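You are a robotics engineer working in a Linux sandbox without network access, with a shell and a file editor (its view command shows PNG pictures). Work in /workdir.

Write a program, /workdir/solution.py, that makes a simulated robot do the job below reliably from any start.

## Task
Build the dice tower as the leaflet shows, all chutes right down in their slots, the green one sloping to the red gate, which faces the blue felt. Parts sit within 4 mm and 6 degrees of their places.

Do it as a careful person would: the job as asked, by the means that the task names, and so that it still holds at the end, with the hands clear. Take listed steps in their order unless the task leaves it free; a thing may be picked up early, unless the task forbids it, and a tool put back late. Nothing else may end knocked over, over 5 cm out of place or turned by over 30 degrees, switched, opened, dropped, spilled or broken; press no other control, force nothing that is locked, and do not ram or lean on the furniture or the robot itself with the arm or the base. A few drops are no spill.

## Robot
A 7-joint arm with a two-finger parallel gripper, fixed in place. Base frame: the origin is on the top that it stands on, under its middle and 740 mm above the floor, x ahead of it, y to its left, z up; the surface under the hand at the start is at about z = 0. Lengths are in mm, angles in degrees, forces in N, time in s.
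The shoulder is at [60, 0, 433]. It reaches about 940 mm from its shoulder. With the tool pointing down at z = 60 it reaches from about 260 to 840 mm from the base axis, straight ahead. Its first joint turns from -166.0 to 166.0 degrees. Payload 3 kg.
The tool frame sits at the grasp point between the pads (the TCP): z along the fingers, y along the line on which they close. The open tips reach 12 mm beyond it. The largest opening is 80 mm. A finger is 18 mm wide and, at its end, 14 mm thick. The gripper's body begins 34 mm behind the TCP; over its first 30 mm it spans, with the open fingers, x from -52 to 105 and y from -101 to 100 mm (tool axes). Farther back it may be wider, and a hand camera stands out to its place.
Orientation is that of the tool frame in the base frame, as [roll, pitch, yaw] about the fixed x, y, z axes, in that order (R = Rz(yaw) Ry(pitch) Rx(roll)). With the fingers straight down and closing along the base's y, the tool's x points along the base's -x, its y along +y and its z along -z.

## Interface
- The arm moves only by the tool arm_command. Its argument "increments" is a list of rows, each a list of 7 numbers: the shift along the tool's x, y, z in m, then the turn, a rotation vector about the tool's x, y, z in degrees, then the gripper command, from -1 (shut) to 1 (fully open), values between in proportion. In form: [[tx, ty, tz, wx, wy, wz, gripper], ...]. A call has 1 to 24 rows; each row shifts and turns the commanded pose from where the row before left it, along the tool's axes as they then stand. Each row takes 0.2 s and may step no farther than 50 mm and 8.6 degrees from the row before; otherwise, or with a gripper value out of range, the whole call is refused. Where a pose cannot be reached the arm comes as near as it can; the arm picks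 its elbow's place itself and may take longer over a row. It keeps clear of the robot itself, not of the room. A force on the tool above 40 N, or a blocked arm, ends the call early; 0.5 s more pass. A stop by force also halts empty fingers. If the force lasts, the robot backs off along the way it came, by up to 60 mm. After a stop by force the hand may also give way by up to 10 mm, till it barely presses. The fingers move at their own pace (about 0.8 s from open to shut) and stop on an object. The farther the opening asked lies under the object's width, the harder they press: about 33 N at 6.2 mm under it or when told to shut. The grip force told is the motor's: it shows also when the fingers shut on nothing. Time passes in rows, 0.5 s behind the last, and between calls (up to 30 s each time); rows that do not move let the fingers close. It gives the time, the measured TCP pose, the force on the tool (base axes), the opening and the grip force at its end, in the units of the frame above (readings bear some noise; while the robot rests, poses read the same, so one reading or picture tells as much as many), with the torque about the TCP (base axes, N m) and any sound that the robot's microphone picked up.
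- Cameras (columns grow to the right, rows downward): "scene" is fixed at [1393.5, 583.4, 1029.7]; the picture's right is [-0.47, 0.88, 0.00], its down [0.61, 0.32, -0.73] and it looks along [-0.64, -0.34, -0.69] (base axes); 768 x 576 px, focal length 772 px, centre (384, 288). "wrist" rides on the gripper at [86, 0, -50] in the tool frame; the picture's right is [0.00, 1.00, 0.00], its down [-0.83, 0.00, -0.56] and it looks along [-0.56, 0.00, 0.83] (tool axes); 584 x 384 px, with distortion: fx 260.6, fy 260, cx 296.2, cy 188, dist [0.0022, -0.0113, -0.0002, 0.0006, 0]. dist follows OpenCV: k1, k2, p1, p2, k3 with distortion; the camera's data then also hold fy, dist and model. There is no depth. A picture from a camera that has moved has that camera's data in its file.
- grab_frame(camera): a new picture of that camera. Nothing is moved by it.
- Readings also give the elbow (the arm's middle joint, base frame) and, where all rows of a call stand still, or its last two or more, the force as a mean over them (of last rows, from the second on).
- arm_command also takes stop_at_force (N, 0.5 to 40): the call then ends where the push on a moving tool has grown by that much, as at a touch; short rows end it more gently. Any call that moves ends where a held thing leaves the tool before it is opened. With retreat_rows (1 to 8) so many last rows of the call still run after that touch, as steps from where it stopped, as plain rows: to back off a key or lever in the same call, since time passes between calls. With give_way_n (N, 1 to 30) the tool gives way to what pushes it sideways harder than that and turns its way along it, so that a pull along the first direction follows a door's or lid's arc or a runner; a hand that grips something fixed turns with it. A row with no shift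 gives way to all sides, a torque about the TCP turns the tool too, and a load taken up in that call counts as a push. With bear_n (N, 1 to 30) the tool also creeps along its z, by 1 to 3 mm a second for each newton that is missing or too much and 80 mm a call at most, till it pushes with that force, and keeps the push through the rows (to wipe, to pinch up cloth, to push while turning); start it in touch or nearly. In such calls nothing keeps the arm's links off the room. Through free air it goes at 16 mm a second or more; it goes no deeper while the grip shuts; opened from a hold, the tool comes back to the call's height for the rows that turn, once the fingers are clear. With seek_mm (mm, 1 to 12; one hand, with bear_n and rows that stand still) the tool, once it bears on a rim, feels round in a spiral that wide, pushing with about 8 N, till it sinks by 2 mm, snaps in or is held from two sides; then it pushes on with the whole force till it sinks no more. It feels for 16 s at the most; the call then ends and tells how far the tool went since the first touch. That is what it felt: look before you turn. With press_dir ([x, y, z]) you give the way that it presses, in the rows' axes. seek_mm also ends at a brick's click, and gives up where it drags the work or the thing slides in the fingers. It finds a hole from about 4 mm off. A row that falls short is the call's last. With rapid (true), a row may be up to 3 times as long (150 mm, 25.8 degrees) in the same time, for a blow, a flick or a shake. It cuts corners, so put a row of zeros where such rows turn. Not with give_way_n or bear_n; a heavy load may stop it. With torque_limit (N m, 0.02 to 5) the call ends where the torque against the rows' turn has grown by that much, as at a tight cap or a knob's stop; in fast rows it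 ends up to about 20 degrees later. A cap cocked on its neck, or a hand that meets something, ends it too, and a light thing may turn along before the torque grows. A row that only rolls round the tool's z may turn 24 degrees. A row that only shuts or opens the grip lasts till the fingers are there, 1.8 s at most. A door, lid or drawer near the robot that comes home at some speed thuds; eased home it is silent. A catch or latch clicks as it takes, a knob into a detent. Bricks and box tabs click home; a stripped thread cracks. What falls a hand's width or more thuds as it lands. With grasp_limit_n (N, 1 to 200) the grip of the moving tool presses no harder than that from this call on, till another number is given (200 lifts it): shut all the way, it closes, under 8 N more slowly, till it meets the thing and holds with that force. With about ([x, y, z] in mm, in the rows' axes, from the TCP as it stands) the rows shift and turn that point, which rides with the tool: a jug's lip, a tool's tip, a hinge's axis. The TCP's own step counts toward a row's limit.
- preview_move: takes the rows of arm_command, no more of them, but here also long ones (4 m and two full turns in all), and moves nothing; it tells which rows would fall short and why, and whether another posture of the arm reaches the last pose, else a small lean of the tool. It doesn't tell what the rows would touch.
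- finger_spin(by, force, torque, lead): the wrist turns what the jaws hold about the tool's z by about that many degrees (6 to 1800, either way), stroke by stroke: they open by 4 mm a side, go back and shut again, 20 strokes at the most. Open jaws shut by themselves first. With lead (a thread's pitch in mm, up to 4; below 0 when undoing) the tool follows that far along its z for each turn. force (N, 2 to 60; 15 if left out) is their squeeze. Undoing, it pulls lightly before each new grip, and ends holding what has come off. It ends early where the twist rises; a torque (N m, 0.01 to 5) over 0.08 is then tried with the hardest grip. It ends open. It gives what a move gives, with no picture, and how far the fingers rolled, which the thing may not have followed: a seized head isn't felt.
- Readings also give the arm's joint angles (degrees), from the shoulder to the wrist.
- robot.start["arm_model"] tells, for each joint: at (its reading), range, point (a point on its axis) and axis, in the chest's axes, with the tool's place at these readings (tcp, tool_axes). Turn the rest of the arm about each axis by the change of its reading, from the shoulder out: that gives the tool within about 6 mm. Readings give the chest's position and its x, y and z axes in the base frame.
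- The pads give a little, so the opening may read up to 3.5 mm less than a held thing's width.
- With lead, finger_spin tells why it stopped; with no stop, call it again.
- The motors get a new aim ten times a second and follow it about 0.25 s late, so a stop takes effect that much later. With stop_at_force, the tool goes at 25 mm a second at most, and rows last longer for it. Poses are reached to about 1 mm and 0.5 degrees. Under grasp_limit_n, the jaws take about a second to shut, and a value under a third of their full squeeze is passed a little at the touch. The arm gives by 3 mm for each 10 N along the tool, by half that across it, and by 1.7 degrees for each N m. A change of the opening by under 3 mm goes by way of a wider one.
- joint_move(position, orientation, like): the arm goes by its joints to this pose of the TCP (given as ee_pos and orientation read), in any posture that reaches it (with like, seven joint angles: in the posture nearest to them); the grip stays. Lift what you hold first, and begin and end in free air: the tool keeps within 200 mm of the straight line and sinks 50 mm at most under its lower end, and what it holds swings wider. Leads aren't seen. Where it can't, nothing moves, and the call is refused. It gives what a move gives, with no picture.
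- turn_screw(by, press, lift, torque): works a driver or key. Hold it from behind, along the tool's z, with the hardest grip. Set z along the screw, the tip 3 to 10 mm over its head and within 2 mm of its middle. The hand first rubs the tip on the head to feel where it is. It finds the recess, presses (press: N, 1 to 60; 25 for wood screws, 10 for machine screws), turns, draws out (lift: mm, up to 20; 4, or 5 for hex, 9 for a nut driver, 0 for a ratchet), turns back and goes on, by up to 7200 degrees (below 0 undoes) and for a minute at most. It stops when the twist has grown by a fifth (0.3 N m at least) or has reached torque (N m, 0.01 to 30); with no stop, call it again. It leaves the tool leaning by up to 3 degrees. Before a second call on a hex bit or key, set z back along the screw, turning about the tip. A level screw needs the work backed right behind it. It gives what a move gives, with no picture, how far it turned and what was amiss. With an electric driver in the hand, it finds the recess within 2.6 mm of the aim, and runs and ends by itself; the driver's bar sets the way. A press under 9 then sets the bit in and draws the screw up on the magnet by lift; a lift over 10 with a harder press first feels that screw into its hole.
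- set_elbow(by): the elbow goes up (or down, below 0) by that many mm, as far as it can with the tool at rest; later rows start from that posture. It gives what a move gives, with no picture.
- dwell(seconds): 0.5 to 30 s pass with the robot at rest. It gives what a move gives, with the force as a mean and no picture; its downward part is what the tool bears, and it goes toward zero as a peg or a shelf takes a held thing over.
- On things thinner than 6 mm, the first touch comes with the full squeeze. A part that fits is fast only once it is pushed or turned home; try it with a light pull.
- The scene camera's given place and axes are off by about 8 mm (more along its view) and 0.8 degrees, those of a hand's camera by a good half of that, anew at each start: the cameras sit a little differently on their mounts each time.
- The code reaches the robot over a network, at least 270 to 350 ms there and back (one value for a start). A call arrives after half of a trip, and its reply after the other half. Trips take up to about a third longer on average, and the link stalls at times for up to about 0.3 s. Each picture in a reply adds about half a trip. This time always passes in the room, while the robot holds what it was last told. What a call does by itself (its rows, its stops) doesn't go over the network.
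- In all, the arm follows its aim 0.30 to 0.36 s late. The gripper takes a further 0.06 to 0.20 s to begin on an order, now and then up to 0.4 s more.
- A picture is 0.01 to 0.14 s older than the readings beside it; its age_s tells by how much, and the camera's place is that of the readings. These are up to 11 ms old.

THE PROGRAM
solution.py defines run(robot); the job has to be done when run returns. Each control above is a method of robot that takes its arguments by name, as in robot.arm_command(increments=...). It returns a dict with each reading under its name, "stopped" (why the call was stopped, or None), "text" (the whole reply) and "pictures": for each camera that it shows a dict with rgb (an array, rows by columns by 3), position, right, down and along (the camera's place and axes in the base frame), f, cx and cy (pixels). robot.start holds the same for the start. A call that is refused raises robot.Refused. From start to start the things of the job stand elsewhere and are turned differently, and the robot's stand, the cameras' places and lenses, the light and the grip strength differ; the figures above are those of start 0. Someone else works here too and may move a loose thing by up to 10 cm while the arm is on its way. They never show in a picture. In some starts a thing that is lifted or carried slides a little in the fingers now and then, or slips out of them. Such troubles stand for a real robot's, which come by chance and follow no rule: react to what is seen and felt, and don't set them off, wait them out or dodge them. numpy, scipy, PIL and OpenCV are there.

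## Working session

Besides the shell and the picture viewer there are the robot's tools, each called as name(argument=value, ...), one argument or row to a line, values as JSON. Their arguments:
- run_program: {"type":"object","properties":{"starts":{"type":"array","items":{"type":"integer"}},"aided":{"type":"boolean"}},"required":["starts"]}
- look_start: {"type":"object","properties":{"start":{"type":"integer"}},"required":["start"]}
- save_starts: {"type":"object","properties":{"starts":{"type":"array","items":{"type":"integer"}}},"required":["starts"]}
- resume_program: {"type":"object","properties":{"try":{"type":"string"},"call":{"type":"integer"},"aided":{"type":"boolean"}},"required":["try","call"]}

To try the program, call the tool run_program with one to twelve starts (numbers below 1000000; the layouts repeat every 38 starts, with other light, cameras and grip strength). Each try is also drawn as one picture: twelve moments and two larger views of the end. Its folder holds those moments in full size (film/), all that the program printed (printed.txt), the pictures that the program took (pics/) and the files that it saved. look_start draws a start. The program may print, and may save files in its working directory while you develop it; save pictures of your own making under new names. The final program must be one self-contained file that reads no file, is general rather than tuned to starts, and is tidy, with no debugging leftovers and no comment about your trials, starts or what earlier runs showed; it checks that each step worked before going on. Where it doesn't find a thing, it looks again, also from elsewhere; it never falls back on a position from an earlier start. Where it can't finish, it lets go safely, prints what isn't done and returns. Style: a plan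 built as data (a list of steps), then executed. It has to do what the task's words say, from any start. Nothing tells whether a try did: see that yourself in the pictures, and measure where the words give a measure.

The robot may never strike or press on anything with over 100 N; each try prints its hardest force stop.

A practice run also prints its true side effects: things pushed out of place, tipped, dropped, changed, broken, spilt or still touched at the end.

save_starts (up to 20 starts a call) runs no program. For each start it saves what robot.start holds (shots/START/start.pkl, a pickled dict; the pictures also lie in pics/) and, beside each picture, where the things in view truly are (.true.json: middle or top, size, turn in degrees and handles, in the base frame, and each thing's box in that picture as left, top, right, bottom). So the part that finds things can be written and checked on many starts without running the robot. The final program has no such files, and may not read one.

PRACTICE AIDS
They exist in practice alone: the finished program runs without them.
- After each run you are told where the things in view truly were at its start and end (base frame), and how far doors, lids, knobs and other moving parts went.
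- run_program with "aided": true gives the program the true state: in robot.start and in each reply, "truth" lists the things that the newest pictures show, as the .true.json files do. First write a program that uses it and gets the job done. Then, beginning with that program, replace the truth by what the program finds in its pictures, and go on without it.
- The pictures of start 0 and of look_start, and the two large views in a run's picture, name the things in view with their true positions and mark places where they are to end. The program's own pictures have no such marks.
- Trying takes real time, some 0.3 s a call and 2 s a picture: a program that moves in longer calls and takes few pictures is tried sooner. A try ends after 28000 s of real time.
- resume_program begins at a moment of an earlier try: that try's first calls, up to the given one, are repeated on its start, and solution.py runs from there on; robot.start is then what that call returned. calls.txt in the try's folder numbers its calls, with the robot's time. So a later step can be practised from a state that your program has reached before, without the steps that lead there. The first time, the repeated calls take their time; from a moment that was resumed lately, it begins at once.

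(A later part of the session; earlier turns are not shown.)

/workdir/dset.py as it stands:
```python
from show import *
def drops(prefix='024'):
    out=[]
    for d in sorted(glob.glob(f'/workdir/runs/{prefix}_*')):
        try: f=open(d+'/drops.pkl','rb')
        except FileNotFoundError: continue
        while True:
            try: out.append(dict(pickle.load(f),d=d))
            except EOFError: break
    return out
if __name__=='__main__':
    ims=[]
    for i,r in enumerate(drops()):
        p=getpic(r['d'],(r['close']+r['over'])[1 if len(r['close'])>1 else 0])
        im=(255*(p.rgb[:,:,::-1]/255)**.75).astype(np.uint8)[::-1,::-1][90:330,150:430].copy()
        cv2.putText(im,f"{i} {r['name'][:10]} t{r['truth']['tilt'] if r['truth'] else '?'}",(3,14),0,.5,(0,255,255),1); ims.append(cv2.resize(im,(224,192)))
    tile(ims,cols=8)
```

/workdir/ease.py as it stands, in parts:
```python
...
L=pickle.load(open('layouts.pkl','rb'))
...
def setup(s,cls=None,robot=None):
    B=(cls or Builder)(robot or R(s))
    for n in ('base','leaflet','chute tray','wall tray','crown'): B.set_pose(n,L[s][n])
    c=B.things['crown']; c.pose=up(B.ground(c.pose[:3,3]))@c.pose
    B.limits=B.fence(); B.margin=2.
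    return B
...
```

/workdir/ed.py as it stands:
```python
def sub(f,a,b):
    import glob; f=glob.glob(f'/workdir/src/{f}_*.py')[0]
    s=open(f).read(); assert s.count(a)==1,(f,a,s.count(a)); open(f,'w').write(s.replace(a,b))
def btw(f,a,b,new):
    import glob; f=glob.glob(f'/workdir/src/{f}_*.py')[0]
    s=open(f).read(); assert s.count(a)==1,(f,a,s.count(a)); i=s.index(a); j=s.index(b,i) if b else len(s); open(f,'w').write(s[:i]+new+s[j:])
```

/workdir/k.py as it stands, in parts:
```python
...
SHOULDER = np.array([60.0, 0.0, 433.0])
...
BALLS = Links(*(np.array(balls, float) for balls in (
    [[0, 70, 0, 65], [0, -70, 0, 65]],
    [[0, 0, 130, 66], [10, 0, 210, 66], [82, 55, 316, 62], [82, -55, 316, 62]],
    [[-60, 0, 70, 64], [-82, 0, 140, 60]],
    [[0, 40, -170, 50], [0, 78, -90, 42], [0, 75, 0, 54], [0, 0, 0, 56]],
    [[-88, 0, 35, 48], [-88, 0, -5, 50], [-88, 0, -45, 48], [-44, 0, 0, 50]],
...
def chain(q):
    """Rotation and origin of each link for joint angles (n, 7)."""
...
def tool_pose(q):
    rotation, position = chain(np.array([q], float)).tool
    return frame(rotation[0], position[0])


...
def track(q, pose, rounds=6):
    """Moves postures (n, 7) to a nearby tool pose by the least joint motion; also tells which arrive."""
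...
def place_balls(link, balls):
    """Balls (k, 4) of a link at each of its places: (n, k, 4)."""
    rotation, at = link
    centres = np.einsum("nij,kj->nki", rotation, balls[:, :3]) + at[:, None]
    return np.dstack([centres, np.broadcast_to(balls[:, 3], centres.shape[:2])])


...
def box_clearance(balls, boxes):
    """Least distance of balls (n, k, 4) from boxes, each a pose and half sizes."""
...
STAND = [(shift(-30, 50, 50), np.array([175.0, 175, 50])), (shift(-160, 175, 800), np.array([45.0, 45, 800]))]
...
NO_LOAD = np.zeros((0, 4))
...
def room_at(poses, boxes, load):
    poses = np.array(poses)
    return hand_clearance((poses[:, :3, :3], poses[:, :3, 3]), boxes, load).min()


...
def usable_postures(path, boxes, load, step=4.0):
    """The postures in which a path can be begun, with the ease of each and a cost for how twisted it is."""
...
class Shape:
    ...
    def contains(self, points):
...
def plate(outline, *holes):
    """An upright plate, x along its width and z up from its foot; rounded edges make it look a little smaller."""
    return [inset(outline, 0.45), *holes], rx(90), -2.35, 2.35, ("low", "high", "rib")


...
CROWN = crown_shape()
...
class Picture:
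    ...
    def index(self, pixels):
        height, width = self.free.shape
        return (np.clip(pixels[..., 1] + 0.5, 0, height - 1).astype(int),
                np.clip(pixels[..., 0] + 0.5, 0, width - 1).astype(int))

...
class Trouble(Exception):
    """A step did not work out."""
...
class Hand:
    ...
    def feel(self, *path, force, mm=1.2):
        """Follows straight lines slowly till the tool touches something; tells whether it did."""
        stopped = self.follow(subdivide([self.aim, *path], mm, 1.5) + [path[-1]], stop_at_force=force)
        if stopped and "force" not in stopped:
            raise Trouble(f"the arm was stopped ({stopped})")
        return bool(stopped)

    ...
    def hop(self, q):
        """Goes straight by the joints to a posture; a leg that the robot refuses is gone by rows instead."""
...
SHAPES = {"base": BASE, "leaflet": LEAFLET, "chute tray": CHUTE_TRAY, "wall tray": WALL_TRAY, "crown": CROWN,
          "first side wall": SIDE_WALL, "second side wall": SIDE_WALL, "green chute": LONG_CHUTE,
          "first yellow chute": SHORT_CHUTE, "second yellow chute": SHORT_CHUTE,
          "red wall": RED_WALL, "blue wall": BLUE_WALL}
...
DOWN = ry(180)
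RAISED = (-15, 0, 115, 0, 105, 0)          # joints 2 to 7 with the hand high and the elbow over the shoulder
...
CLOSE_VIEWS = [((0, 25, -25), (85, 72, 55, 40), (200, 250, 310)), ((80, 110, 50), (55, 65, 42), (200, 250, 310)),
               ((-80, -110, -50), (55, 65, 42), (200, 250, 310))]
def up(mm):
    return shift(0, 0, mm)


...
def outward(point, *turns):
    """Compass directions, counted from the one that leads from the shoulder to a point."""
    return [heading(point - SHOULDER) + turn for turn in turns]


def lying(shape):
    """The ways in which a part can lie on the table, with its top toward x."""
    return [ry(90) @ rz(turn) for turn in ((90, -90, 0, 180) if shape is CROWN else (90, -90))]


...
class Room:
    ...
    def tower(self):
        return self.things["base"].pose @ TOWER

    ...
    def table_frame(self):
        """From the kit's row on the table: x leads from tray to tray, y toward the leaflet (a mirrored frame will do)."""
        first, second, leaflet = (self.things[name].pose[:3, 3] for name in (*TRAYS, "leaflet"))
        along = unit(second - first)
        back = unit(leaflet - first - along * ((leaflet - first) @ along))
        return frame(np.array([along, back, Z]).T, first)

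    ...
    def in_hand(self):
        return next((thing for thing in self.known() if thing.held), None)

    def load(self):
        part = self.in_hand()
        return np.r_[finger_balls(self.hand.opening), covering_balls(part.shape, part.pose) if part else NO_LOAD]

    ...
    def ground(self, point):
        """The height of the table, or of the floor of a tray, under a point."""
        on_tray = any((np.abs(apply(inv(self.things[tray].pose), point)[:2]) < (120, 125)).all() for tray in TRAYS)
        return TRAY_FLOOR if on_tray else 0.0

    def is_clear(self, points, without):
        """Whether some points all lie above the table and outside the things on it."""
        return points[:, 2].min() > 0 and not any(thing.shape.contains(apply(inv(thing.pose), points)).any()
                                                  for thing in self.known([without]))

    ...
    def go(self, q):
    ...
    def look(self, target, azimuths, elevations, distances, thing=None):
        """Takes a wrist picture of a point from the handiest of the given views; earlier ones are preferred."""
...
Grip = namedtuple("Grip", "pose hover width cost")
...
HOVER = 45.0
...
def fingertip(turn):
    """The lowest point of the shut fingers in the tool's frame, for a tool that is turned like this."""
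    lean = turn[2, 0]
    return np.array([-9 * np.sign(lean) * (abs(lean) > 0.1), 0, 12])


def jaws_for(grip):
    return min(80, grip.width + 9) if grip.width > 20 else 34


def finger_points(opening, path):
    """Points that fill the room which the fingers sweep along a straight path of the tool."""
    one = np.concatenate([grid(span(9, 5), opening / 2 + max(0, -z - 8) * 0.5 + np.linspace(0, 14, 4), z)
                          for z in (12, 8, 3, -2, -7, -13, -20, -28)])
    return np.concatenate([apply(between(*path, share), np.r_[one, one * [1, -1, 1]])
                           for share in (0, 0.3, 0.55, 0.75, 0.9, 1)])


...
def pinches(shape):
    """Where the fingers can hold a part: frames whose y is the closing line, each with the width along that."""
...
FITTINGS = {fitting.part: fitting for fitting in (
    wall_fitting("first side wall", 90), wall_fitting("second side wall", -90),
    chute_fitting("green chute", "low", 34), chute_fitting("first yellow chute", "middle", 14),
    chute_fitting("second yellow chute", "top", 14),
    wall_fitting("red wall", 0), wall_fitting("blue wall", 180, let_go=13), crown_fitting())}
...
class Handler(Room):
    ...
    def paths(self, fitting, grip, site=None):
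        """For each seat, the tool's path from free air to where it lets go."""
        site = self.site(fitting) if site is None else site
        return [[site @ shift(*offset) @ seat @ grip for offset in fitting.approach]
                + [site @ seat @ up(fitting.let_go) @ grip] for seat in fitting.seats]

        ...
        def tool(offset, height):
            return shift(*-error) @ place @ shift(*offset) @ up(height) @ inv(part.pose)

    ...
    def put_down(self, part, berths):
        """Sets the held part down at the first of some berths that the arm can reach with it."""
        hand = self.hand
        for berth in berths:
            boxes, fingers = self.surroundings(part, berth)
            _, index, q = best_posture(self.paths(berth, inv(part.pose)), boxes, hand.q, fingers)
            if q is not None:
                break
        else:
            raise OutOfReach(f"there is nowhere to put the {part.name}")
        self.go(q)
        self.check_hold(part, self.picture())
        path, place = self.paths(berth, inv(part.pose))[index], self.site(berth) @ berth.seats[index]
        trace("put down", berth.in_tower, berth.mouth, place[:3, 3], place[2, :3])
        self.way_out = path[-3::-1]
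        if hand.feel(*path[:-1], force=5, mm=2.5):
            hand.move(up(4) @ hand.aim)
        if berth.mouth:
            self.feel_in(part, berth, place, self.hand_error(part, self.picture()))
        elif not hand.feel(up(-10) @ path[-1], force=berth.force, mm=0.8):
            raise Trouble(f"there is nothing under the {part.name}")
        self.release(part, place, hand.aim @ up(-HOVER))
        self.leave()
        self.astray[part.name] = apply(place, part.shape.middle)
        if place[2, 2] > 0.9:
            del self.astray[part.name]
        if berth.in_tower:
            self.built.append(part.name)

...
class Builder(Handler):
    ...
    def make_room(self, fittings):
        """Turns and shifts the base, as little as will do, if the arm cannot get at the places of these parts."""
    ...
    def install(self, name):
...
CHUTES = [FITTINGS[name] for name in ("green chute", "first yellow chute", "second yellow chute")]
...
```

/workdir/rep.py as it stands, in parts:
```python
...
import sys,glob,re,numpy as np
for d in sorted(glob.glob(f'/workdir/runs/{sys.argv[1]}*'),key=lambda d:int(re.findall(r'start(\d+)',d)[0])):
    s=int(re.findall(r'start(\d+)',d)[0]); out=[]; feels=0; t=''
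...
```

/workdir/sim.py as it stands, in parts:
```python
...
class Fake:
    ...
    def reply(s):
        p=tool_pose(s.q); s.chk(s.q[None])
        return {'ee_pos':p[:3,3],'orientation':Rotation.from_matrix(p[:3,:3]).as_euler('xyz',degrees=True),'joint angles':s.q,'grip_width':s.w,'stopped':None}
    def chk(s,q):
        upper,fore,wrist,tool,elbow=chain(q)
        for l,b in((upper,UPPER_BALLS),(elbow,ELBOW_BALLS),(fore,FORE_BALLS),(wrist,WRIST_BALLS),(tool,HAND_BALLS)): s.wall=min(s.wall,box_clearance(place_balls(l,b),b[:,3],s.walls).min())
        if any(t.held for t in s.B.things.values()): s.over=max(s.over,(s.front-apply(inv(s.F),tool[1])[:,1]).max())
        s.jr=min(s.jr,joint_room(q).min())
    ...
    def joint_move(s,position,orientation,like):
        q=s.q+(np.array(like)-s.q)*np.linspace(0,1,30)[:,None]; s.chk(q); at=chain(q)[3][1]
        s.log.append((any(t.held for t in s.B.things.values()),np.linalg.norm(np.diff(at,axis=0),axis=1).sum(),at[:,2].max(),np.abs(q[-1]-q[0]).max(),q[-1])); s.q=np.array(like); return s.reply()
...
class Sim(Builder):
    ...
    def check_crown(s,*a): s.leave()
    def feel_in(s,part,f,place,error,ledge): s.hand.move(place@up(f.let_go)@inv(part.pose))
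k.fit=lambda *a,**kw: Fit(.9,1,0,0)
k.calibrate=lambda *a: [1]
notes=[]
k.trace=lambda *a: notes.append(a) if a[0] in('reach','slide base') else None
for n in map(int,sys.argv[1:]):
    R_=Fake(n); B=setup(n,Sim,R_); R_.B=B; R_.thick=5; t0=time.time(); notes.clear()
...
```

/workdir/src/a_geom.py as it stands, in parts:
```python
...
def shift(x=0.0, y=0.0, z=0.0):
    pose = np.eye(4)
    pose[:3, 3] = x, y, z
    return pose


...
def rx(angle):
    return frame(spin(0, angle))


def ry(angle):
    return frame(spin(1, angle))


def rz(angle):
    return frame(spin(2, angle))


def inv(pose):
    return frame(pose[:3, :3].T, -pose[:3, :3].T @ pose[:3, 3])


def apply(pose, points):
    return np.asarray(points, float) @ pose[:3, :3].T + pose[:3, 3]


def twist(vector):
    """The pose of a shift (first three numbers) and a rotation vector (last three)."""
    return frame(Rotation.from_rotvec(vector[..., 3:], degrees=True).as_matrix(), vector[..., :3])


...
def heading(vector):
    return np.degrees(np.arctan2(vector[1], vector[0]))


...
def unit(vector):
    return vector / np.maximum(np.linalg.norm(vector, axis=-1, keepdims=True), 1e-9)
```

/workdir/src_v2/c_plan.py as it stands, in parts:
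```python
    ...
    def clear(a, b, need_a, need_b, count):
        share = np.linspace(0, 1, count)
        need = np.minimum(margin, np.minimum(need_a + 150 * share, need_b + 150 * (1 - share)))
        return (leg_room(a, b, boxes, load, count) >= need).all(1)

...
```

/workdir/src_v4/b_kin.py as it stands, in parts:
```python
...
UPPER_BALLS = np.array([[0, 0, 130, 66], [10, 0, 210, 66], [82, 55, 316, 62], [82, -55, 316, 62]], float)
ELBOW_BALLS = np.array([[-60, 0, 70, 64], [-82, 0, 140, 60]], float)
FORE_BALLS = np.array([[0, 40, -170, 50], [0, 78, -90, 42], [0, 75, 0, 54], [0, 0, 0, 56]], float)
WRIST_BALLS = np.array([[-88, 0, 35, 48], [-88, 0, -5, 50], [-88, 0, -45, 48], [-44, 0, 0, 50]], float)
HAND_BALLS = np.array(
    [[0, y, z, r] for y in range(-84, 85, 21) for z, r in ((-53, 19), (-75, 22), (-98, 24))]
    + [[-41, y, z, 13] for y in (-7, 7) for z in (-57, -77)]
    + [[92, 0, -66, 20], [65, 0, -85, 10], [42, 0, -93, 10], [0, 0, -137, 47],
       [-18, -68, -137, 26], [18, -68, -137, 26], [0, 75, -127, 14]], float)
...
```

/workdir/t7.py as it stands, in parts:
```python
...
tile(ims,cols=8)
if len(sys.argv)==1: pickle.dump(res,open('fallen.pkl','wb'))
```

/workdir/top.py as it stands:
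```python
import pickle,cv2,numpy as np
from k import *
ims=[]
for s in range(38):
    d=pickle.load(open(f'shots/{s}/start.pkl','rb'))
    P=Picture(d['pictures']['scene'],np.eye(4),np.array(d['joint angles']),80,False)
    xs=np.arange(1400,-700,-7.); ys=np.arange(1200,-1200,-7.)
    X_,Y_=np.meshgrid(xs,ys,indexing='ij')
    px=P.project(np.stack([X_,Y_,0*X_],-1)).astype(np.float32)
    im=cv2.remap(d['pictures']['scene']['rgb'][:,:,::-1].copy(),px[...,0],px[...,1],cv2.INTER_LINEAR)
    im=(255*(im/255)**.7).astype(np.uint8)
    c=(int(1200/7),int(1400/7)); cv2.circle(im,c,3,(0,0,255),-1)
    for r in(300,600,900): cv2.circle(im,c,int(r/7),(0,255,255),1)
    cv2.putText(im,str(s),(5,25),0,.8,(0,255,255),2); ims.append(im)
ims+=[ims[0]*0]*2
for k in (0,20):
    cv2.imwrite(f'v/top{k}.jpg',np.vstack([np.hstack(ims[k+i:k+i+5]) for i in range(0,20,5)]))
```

```bash
cd /workdir; cp -r src src_v6
python3 - <<'E'
s=open('ease.py').read()
s=s[:s.index("FIT=[")]
open('ease.py','w').write(s)
s=open('sim.py').read()
s=s.replace("""        upper,fore,wrist,tool,elbow=chain(q)
        for l,b in ((upper,UPPER_BALLS),(elbow,ELBOW_BALLS),(fore,FORE_BALLS),(wrist,WRIST_BALLS),(tool,HAND_BALLS)): s.wall=min(s.wall,box_clearance(place_balls(l,b),b[:,3],s.walls).min())
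""","""        links=chain(q); tool=links.tool
        for l,b in zip(links,BALLS): s.wall=min(s.wall,box_clearance(place_balls(l,b),s.walls).min())
""").replace("at=chain(q)[3][1]","at=chain(q).tool[1]").replace("def feel_in(s,part,f,place,error,ledge)","def feel_in(s,part,f,place,error)")
s=s.replace("k.calibrate=","k.best_fit=lambda pics,thing,poses,*a,**kw: (poses[0],.9)\nk.calibrate=")
s=s.replace("for n in map(int,sys.argv[1:]):","for n in map(int,sys.argv[1:] if __name__=='__main__' else []):")
open('sim.py','w').write(s)
E
python3 dev.py; python3 sim.py 0 31; cat sim_a.txt | head -5
```

```text
 0 wall  73 over  -15 jr  4  |(9) |(2) |4  654 z323 j142 |2  659 z419 j173 |4  826 z319 j194 |2  270 z190 j 98 |2  533 z291 j124 |2  511 z263 j 91 |2  509 z412 j125 |2  380 z247 j 93 39s [0.0, [0.0, 0.0, 26.0], 0.86, 0.86]
 2 wall 140 over  -85 jr 10  |(8) |(1) |2  442 z293 j 52 |3  421 z294 j 91 |1  108 z163 j 48 |3  617 z354 j 88 |1  220 z231 j 42 |2  419 z284 j 88 |3  803 z290 j187 |2  318 z256 j 52 36s [0.0, [0.0, 0.0, 26.0], 0.83, 0.83]
 4 wall  89 over  -74 jr  6  |(8) |2  514 z339 j 69 |2  430 z347 j 64 |3  248 z190 j129 |2  426 z195 j 91 |2  398 z275 j 93 |2  343 z273 j 77 |3  429 z302 j 92 |2  472 z251 j160 41s [0.68, 0.68]
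 6 wall 109 over  -46 jr  7  |(8) |3  985 z581 j174 |2  654 z375 j106 |2  580 z362 j 78 |2  437 z190 j127 |1  353 z233 j 47 |3  608 z407 j 54 |2  615 z403 j 62 |2  444 z261 j 58 31s [0.42, 0.42]
 8 wall  94 over  -53 jr 16  |(8) |3  449 z312 j147 |2  584 z379 j120 |3  605 z306 j 92 |1  241 z190 j 56 |2  382 z281 j 94 |3  628 z408 j 80 |2  357 z240 j 67 |2  457 z238 j 53 32s [1.0, 1.0]Traceback (most recent call last):
  File "/workdir/sim.py", line 46, in <module>
    B.hand.hop(np.r_[heading(B.tower[:3,3]-SHOULDER),RAISED]); B.margin=25.; out=''
    ~~~~~~~~~~^^^^^^^^^^^^^^^^^^^^^^^^^^^^^^^^^^^^^^^^^^^^^^^
  File "/workdir/k.py", line 1031, in hop
    reply = self.order("joint_move", position=pose[:3, 3].tolist(), orientation=angles.tolist(),
                       like=leg.tolist())
  File "/workdir/k.py", line 978, in order
    return getattr(self.robot, control)(**arguments)
           ~~~~~~~~~~~~~~~~~~~~~~~~~~~~^^^^^^^^^^^^^
  File "/workdir/sim.py", line 24, in joint_move
    q=s.q+(np.array(like)-s.q)*np.linspace(0,1,30)[:,None]; s.chk(q); at=chain(q).tool[1]
                                                            ~~~~~^^^
  File "/workdir/sim.py", line 14, in chk
    upper,fore,wrist,tool,elbow=chain(q)
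    ^^^^^^^^^^^^^^^^^^^^^^^^^^^
ValueError: too many values to unpack (expected 5)
```

```bash
cd /workdir; python3 - <<'E'
s=open('sim.py').read()
i=s.index("        upper,fore,wrist,tool,elbow=chain(q)"); j=s.index("        if any(t.held for t in s.B.things.values()): s.over")
s=s[:i]+"""        links=chain(q); tool=links.tool
        for l,b in zip(links,BALLS): s.wall=min(s.wall,box_clearance(place_balls(l,b),s.walls).min())
"""+s[j:]
open('sim.py','w').write(s)
E
python3 sim.py 0 31
```

```text
 0 wall  73 over  -15 jr  5  |(9) |(2) |4  654 z323 j142 |3  834 z422 j144 |4  826 z319 j194 |2  270 z190 j 98 |2  533 z291 j124 |2  511 z263 j 91 |2  509 z412 j125 |2  386 z253 j 90 43s [0.0, [0.0, 0.0, 26.0], 0.86, 0.86]
31 wall  89 over    2 jr  5  |(9) |(1) |2  338 z302 j 84 |2  651 z417 j 88 |2  541 z358 j 78 |2  406 z266 j 78 |2  515 z258 j 83 |3  580 z323 j104 |2  562 z291 j 77 |2  590 z261 j 62 34s [0.0, [0.0, 0.0, 13.0], 1.0, 1.0]
```

```bash
cd /workdir; cat > rsim.py <<'E'
"""offline rescue: rsim.py real|flat indices"""
import sim,k
from sim import *
from dset import drops
import re
class Fake2(Fake):
    def arm_command(s,increments,**kw):
        p=tool_pose(s.q); part=s.B.in_hand()
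        for r in increments:
            p=p@twist(np.r_[np.array(r[:3])*1000,r[3:6]]); s.q=track([s.q],p,20)[0][0]; s.w=max((r[6]+1)*40,s.thick); s.chk(s.q[None])
            if part and kw.get('stop_at_force') and (p[:3,:3]@r[:3])[2]<0:
                pts=apply(p@part.pose,part.shape.points)
                if pts[:,2].min()<s.B.ground(pts.mean(0))-.3 and not s.infeel: return dict(s.reply(),stopped='force')
        return s.reply()
class Sim2(Sim):
    def seek(s,part,last):
        part.pose=s.true if part.pose is None else part.pose
        c=apply(part.pose,part.shape.middle); n=0
        for t,e,d in CLOSE_VIEWS:
            with contextlib.suppress(OutOfReach): s.look(c,outward(c,*t),e,d); n+=1
        if n<2: raise Trouble('views')
        return []
    def take(s,part,grip,*a):
        s.hand.robot.thick=grip.width; s.hand.robot.infeel=False; return super().take(part,grip,*a)
    def feel_in(s,*a):
        s.hand.robot.infeel=True; super().feel_in(*a); s.hand.robot.infeel=False
ORDER=list(FITTINGS)
def prepare(n,name):
    R_=Fake2(n); B=setup(n,Sim2,R_); R_.B=B; R_.thick=5; R_.infeel=False
    B.hand.hop(np.r_[heading(B.tower[:3,3]-SHOULDER),RAISED])
    B.make_room(CHUTES)
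    for o in ORDER[:ORDER.index(name)+1]:
        if o in B.racked: B.racked.remove(o); B.slots[o]=B.things[o].pose
        if o!=name: B.things[o].pose=B.tower@FITTINGS[o].seats[0]; B.built.append(o)
    B.things[name].pose=None
    return B
def attempt(tag,B,name,pose):
    t0=time.time(); B.true=pose; B.astray[name]=pose[:3,3]; notes.clear(); c=apply(pose,SHAPES[name].middle)
    try: B.install(name); out='ok'
    except Trouble as e: out='!! '+str(e)
    txt=' '.join((f'G(w{a[3]:.0f} {a[4]:.2f})' if a[0]=='grip' else 'TOWER' if a[1] else 'RACK' if a[2] else 'UPRIGHT' if a[4][2]>.9 else 'LYING') for a in notes)
    print(tag,name[:13],c.round(),'r%.0f'%np.hypot(*c[:2]),'z:',pose[2,:3].round(2).tolist(),out,txt,'%.0fs'%(time.time()-t0),flush=True)
k.trace=lambda *a: notes.append(a) if a[0] in('grip','put down') else None
if __name__=='__main__':
  if sys.argv[1]=='real':
    D=drops(); F=pickle.load(open('fallen.pkl','rb'))
    for i in map(int,sys.argv[2:]):
        if i not in F: continue
        r=D[i]; n=int(re.findall(r'start(\d+)',r['d'])[0])%38; B=prepare(n,r['name']); pose=F[i]
        if not B.is_clear(apply(pose,SHAPES[r['name']].points)+1.5*Z,r['name']): print(i,'collides'); continue
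        attempt(f'{i} L{n}',B,r['name'],pose)
  else:
    for i in map(int,sys.argv[2:]):
        rng=np.random.default_rng(i); n=i%38; name=ORDER[i%8]; B=prepare(n,name); sh=SHAPES[name]
        a=(B.slots.get(name) if name!='crown' else L[n]['crown'])[:3,3]; b=B.tower[:3,3]
        for _ in range(999):
            spot=(a+(b-a)*rng.uniform()+rng.normal(0,60,3))*[1,1,0]
            st=rng.choice(lying(sh)+([DOWN,np.eye(4)] if sh is CROWN else []))
            half=np.abs(st[:3,:3])@sh.half
            pose=shift(*spot[:2],B.ground(spot)+half[2])@rz(rng.uniform(0,360))@st@shift(*-sh.middle)
            P=apply(pose,sh.points)
            if B.is_clear(P+.7*Z,name) and box_clearance(np.pad(P,((0,0),(0,1)))[None],STAND)[0]>0 and apply(inv(B.table_frame()),P)[:,1].min()>-170: break
        attempt(f'{i} L{n}',B,name,pose)
E
(python3 rsim.py real $(seq 0 43) > rs_real.txt 2>&1 &) ; python3 rsim.py flat $(seq 0 15)
```

```text
0 L0 first side wa [432. 128.   2.] r450 z: [-0.0, -1.0, 0.0] ok G(w55 0.23) RACK G(w5 0.23) 15s
1 L1 second side w [561. 323.   2.] r647 z: [-0.0, 1.0, 0.0] !! the second side wall cannot be stood up G(w55 0.49) LYING G(w55 0.49) LYING G(w55 0.48) LYING 47s
2 L2 green chute [550.  35.   2.] r551 z: [-0.0, -1.0, 0.0] !! the arm fell short G(w67 0.06) LYING G(w73 0.28) UPRIGHT 50s
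3 L3 first yellow  [ 354. -304.    2.] r467 z: [-0.0, -1.0, 0.0] ok G(w40 0.53) LYING G(w73 0.21) RACK G(w5 0.44) 54s
4 L4 second yellow [459.  74.   2.] r465 z: [-0.0, -1.0, 0.0] ok G(w41 0.35) LYING G(w73 -0.10) RACK G(w5 0.36) 81s
5 L5 red wall [570. 214.   2.] r609 z: [-0.0, 1.0, 0.0] ok G(w65 -0.05) RACK G(w5 0.55) 21s
6 L6 blue wall [282. 470.   2.] r548 z: [-0.0, 1.0, 0.0] ok G(w65 0.26) TOWER 8s
7 L7 crown [ 168. -344.   39.] r383 z: [1.0, 0.0, 0.0] !! there is no grip on the crown as it lies  21s
8 L8 first side wa [630. 465.   2.] r783 z: [-0.0, 1.0, 0.0] !! the arm fell short G(w55 0.40) LYING G(w55 0.18) TOWER 18s
9 L9 second side w [461. 255.   2.] r527 z: [-0.0, -1.0, 0.0] ok G(w55 -0.24) TOWER 4s
10 L10 green chute [380. 109.   2.] r396 z: [-0.0, -1.0, 0.0] !! the green chute cannot be stood up G(w67 0.44) LYING G(w67 0.49) LYING G(w67 0.53) LYING 156s
Still running in the background as job /tmp/bash_jobs.1000/1dca8e2cd1fb (pid 6140).
```

```bash
cd /workdir; sleep 420; cat /tmp/bash_jobs.1000/1dca8e2cd1fb/stdout | tail -5; cat rs_real.txt
```

```text
11 L11 first yellow  [ 314. -280.    2.] r420 z: [-0.0, 1.0, 0.0] !! no free way for the arm G(w41 0.48) LYING G(w73 -0.38) 100s
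12 L12 second yellow [620. 444.   2.] r762 z: [-0.0, 1.0, 0.0] !! the second yellow chute cannot be stood up G(w73 0.47) LYING G(w41 0.54) LYING G(w41 0.53) LYING 146s
13 L13 red wall [455. 195.   2.] r495 z: [-0.0, 1.0, 0.0] ok G(w50 -0.00) LYING G(w65 -0.07) TOWER 58s
14 L14 blue wall [378. 299.   2.] r482 z: [-0.0, 1.0, 0.0] ok G(w50 0.30) LYING G(w65 0.31) TOWER 29s
15 L15 crown [675. 194.  39.] r703 z: [-1.0, 0.0, 0.0] !! there is no grip on the crown as it lies  25s
0 collides
1 L35 red wall [434. 578.   3.] r723 z: [0.0, 1.0, 0.0] ok G(w65 0.24) TOWER 7s
2 L35 second yellow [149. 236.   2.] r279 z: [0.01, 1.0, -0.01] !! there is no grip on the second yellow chute as it lies  51s
3 L35 green chute [232. 220.  18.] r319 z: [-0.03, 0.98, 0.18] ok G(w73 0.03) RACK G(w5 0.30) 13s
4 L35 second side w [320. 376.  39.] r493 z: [-0.28, -0.96, 0.06] ok G(w55 0.33) TOWER 7s
6 collides
7 L36 red wall [751. 172.  13.] r771 z: [0.36, 0.93, 0.0] !! there is no grip on the red wall as it lies  9s
8 L36 second yellow [611. 176.   2.] r636 z: [0.01, 1.0, 0.01] !! the second yellow chute cannot be stood up G(w73 0.49) LYING G(w73 0.54) LYING G(w41 0.53) LYING 197s
9 L36 green chute [375.  26.  19.] r376 z: [0.17, -0.99, 0.02] ok G(w73 -0.07) RACK G(w5 0.29) 10s
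10 collides
11 L37 blue wall [638. 387.  20.] r747 z: [0.05, -0.99, -0.1] ok G(w65 0.27) TOWER 5s
12 L37 red wall [754. 158.  10.] r771 z: [-0.24, -0.97, 0.01] !! there is no grip on the red wall as it lies  8s
13 L37 second yellow [534. -64.   2.] r538 z: [-0.0, -1.0, 0.01] !! the second yellow chute cannot be stood up G(w41 0.44) LYING G(w41 0.53) LYING G(w73 0.53) LYING 131s
14 L37 green chute [515. -39.   9.] r516 z: [-0.11, 0.98, 0.16] ok G(w73 -0.07) RACK G(w5 0.39) 9s
15 collides
16 collides
17 L0 blue wall [638. 160.  22.] r658 z: [-0.46, 0.89, -0.06] !! there is no grip on the blue wall as it lies  9s
18 collides
19 L0 second yellow [541.  60.  25.] r544 z: [-0.32, -0.94, -0.14] !! there is no grip on the second yellow chute as it lies  20s
20 L0 green chute [429.  -3.  13.] r429 z: [-0.3, -0.95, -0.02] ok G(w67 0.49) LYING G(w55 -0.56) UPRIGHT G(w5 0.43) 61s
21 collides
22 L0 first side wa [544.  69.  30.] r548 z: [0.01, 1.0, 0.01] ok G(w55 0.31) TOWER 8s
23 L1 crown [379. 434.  20.] r576 z: [-0.03, -0.05, -1.0] ok G(w11 0.41) LYING G(w11 0.22) UPRIGHT G(w11 0.57) 77s
24 L1 blue wall [553. 359.   2.] r659 z: [0.0, -1.0, -0.0] ok G(w65 0.25) TOWER 8s
25 collides
26 L1 second yellow [565. 204.  22.] r600 z: [0.53, 0.84, 0.04] ok G(w40 0.35) LYING G(w73 0.32) RACK G(w5 0.52) 72s
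27 L1 green chute [595. 211.  16.] r631 z: [-0.0, 0.91, 0.41] ok G(w73 -0.15) UPRIGHT G(w5 0.38) 24s
28 collides
29 L1 first side wa [517. 384.   8.] r644 z: [-0.01, 1.0, -0.04] !! the first side wall cannot be stood up G(w55 0.48) LYING G(w55 0.50) LYING G(w55 0.49) LYING 50s
30 L2 crown [638.  39.  15.] r639 z: [0.01, 0.0, -1.0] ok G(w11 0.36) LYING G(w11 0.31) UPRIGHT G(w11 0.47) 77s
31 collides
32 collides
33 L2 second yellow [429. 148.  21.] r454 z: [0.49, -0.87, -0.03] !! there is no grip on the second yellow chute as it lies  29s
34 L2 green chute [492. 288.   3.] r570 z: [0.01, -1.0, -0.0] !! the arm fell short G(w73 0.40) LYING G(w73 0.28) UPRIGHT 44s
35 collides
36 collides
37 L3 crown [ 717. -235.   39.] r754 z: [0.0, 1.0, -0.0] ok G(w11 0.25) UPRIGHT G(w11 0.59) 13s
38 collides
39 L3 red wall [ 509. -523.   10.] r730 z: [0.0, -1.0, -0.09] ok G(w65 0.28) TOWER 8s
40 collides
41 collides
42 collides
43 L3 first side wa [ 260. -376.   27.] r457 z: [0.06, 0.99, -0.09] ok G(w55 0.15) RACK G(w5 0.57) 10s
```

```bash
cd /workdir; grep -n "rack\|slot" -i tab.py top.py 2>/dev/null | head; python3 - <<'E'
import json
t=json.load(open('/workdir/shots/0/pics/000_scene.true.json')) if __import__('os').path.exists('/workdir/shots/0/pics/000_scene.true.json') else None
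import glob
f=glob.glob('/workdir/shots/0/**/*.true.json',recursive=True); print(f)
t=json.load(open(f[0]))
for x in (t['things'] if isinstance(t,dict) else t): print(x)
E
python3 show.py 022_start71 p9 p10 p11 p12; tail -30 runs/022_start71*/trace.txt
```

```text
['/workdir/shots/0/pics/000_wrist.true.json', '/workdir/shots/0/pics/000_scene.true.json']
{'name': 'tower base', 'centre': [548.0, 135.0, 14.0], 'size': [210.0, 100.0, 28.0], 'yaw': -145.0, 'tilt': 0, 'foot_top_z': [0.0, 28.0], 'box': [116, 181, 231, 270]}
{'name': 'long chute', 'centre': [311.0, 9.0, 42.0], 'size': [74.0, 5.0, 68.0], 'yaw': 43.0, 'tilt': 0, 'foot_top_z': [8.0, 76.0], 'box': [0, 108, 77, 154]}
{'name': 'short chute', 'centre': [359.0, -43.0, 29.0], 'size': [74.0, 5.0, 41.0], 'yaw': 43.0, 'tilt': 0, 'foot_top_z': [8.0, 49.0], 'box': [4, 134, 65, 173]}
{'name': 'short chute', 'centre': [406.0, -94.0, 29.0], 'size': [74.0, 5.0, 41.0], 'yaw': 43.0, 'tilt': 0, 'foot_top_z': [8.0, 49.0], 'box': [-7, 160, 50, 196]}
{'name': 'slotted side wall', 'centre': [326.0, -169.0, 95.0], 'size': [56.0, 5.0, 174.0], 'yaw': 43.0, 'tilt': 0, 'foot_top_z': [8.0, 183.0]}
{'name': 'slotted side wall', 'centre': [278.0, -117.0, 95.0], 'size': [56.0, 5.0, 174.0], 'yaw': -137.0, 'tilt': 0, 'foot_top_z': [8.0, 183.0]}
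{'name': 'blue end wall', 'centre': [725.0, 281.0, 95.0], 'size': [66.0, 5.0, 174.0], 'yaw': 52.0, 'tilt': 0, 'foot_top_z': [8.0, 183.0], 'box': [228, 282, 266, 363]}
{'name': 'red gate wall', 'centre': [779.0, 238.0, 95.0], 'size': [66.0, 5.0, 174.0], 'yaw': 52.0, 'tilt': 0, 'foot_top_z': [8.0, 183.0], 'box': [210, 295, 242, 374]}
{'name': 'tower crown', 'centre': [843.0, 325.0, 23.0], 'size': [78.0, 78.0, 30.0], 'yaw': 73.0, 'tilt': 0, 'foot_top_z': [8.0, 38.0], 'box': [263, 297, 293, 328]}
{'name': 'dice tower leaflet', 'centre': [306.0, 338.0, 133.0], 'size': [420.0, 193.0, 265.0], 'yaw': 55.0, 'tilt': 0, 'foot_top_z': [0.0, 265.0], 'box': [-9, -16, 468, 290]}
[85]   hop [  -2.6  -11.7  -17.2  162.    -7.4   43.3 -180.7] [ 357.  -103.3  242.1] 0.10 197.50
[87] pic 20 wrist
[87]   fit 26 second side wall  pics [20] q 0.53 n 237 [ 0.36  0.25  0.    0.08 -0.05 -0.57] [0.27 0.41 0.1  0.14 0.09 0.37]
[87]   fit 27 second side wall  pics [20] q 0.79 n 237 [-0.46 -0.05  0.01 -0.03  0.08 -0.49] [0.22 0.3  0.1  0.12 0.08 0.32]
[87] grip second side wall [  0.     0.   151.38  15.69  -0.   179.32] -0.00 [  68.4   -28.88  -83.    163.45  124.14  -24.61 -185.  ]
[88]   hop [  32.4  -20.3  -49.8  162.7   57.8    9.8 -182.4] [ 452.6 -115.8  290.1] 0.10 204.10
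[89]   hop [  68.4  -28.6  -82.6  163.6  123.9  -24.5 -184.3] [283.7 -86.7 204.9] 0.10 206.90
[92] pic 21 wrist
[92]   fit 28 second side wall  pics [21] q 0.79 n 154 [-0.05 -0.61  0.01  0.12  0.   -0.04] [0.43 0.15 0.1  0.07 0.1  0.13]
[92]   fit 29 second side wall  pics [20 21] q 0.75 n 391 [ 0.37  0.06 -0.13  0.    0.07  0.04] [0.19 0.15 0.08 0.06 0.08 0.12]
[97] closed 4.60
[98] pic 22 wrist
[98] in hand [ 0.22  0.16  0.51  0.02 -0.09 -0.06]
[101] pic 23 wrist
[101]   TRUTH held slotted side wall err(tool) [ 0.76  0.09 -0.55] tilt 0 est 0.17 yaw -138.00 est -137.86
[102]   hop [  50.7  -26.3  -45.5  152.3  113.9  -24.  -158.1] [452.6 -76.9 356.4] 4.60 231.90
[103] NOTE hop by rows
[104] STOP arm_command stopped in row 9: the held thing left the tool; the commande [0.00 0.60 -0.70] [-0.01 0.01 0.01]
[104] SOUND heard thud
[104] TROUBLE Trouble('the arm was stopped (stopped in row 9: the held thing left the tool; the commanded pose is now the measured one)')
[104] NOTE recover False
[105] ==== step 4 stand the second side wall t 236.40 cpu 35.93
[105] TROUBLE Trouble('cannot find the second side wall')
[105] NOTE recover True
[106] ==== step 4 stand the second side wall t 237.80 cpu 35.94
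[106] TROUBLE Trouble('cannot find the second side wall')
[106] NOTE recover False
[107] ==== step 4 stand the second side wall t 239.10 cpu 35.94
[107] TROUBLE Trouble('cannot find the second side wall')
[107] NOTE recover True
```

View /workdir/v/a.jpg

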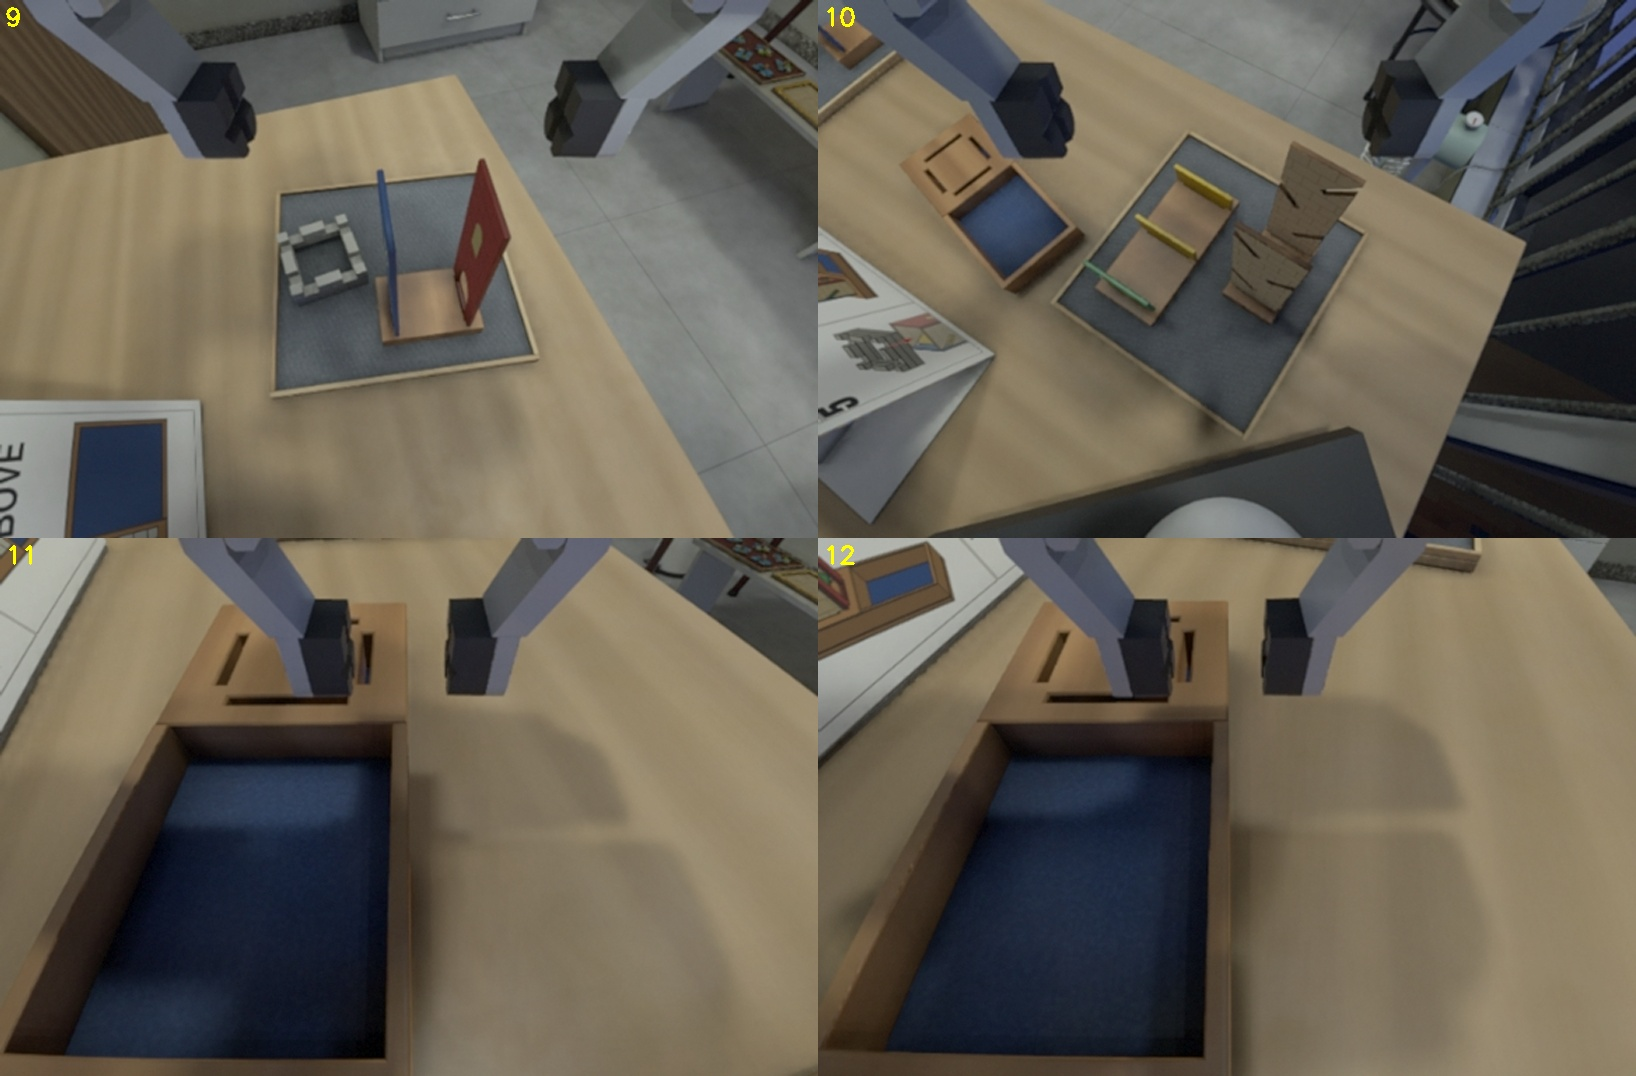

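```bash
cd /workdir; cat > e10.py <<'E'
from ed import sub,btw
btw('h','def pinches(shape):','def wall_fitting','''def pinches(shape):
    """Where the fingers can hold a part: frames whose y is the closing line, each with the width along that."""
    if shape is CROWN:
        return [(rz(side) @ shift(x, 33.2, 17), 11) for side in (0, 90, 180, 270) for x in (0, -15, 15)]
    width, height = 2 * shape.half[0], 2 * shape.middle[2]
    heights = (57, 101, 146) if height > 100 else (height - 20, height - 8)
    found = [(up(z) @ rz(90), width + 0.9) for z in heights]
    found += [(shift(x, 0, z), 5) for x in (0, 15 - width / 2, width / 2 - 15) for z in (10, *heights[-2:])]
    return found + [(shift(x, 0, height / 2) @ rx(90), height + 0.9) for x in (0, -16, 16) if height < 100]


def any_grips(shape, pose):
    """All grips from above on a part that lies at a pose: deep ones, and such with the very tips, for a flat plate."""
    grips, body = [], [(shift(*shape.middle), shape.half)]
    for (pinch, width), turn in itertools.product(pinches(shape), (0, 180)):
        for roll in np.arange(0, 360, 7.5 if width > 20 else 15):
            tool = pinch @ rz(turn) @ ry(roll)
            lean = pose @ tool
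            if lean[2, 2] > -0.45 or abs(lean[2, 1]) > 0.75:
                continue
            cost = np.linalg.norm(pinch[:3, 3] - shape.middle) / 400
            pads = [(4 * Z, cost), (fingertip(lean) + 3 * unit(lean[2, :3] * [1, 0, 1]), cost + 0.1)]
            for pad, cost in pads[:1 + (width > 20)]:
                at = tool @ shift(*-pad)
                grip = Grip(at, at @ up(-HOVER), width, cost)
                if (box_clearance(place_balls((at[None, :3, :3], at[None, :3, 3]), BALLS.tool), body)[0] > 3
                        and not shape.contains(finger_points(jaws_for(grip), (grip.hover, at))).any()):
                    grips.append(grip)
    return sorted(grips, key=lambda grip: grip.cost)


''')
btw('i','    def paths(self','    # ---- taking','''    def paths(self, fitting, grip, site=None):
        """For each seat, the tool's path from free air to where it lets go."""
        site = self.site(fitting) if site is None else site
        return [[site @ shift(*offset) @ seat @ grip for offset in fitting.approach]
                + [site @ seat @ up(fitting.let_go) @ grip] for seat in fitting.seats]

    def visits(self, part, berth, grip):
        """For each seat of a berth that a grip can serve: its index, the postures before it, their ease and strain."""
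        boxes = self.boxes([part.name])
        for index, path in enumerate(self.paths(berth, grip.pose)):
            path.append(path[-1] @ up(-HOVER))
            if room_at(path[-2:-1], boxes, NO_LOAD) > 0 and self.is_clear(
                    finger_points(grip.width + 4, path[-2:]) + 2.7 * Z, part.name):
                yield index, *usable_postures(path, boxes, NO_LOAD, step=6.0)

''')
E
echo
```

```text
(no output)
```

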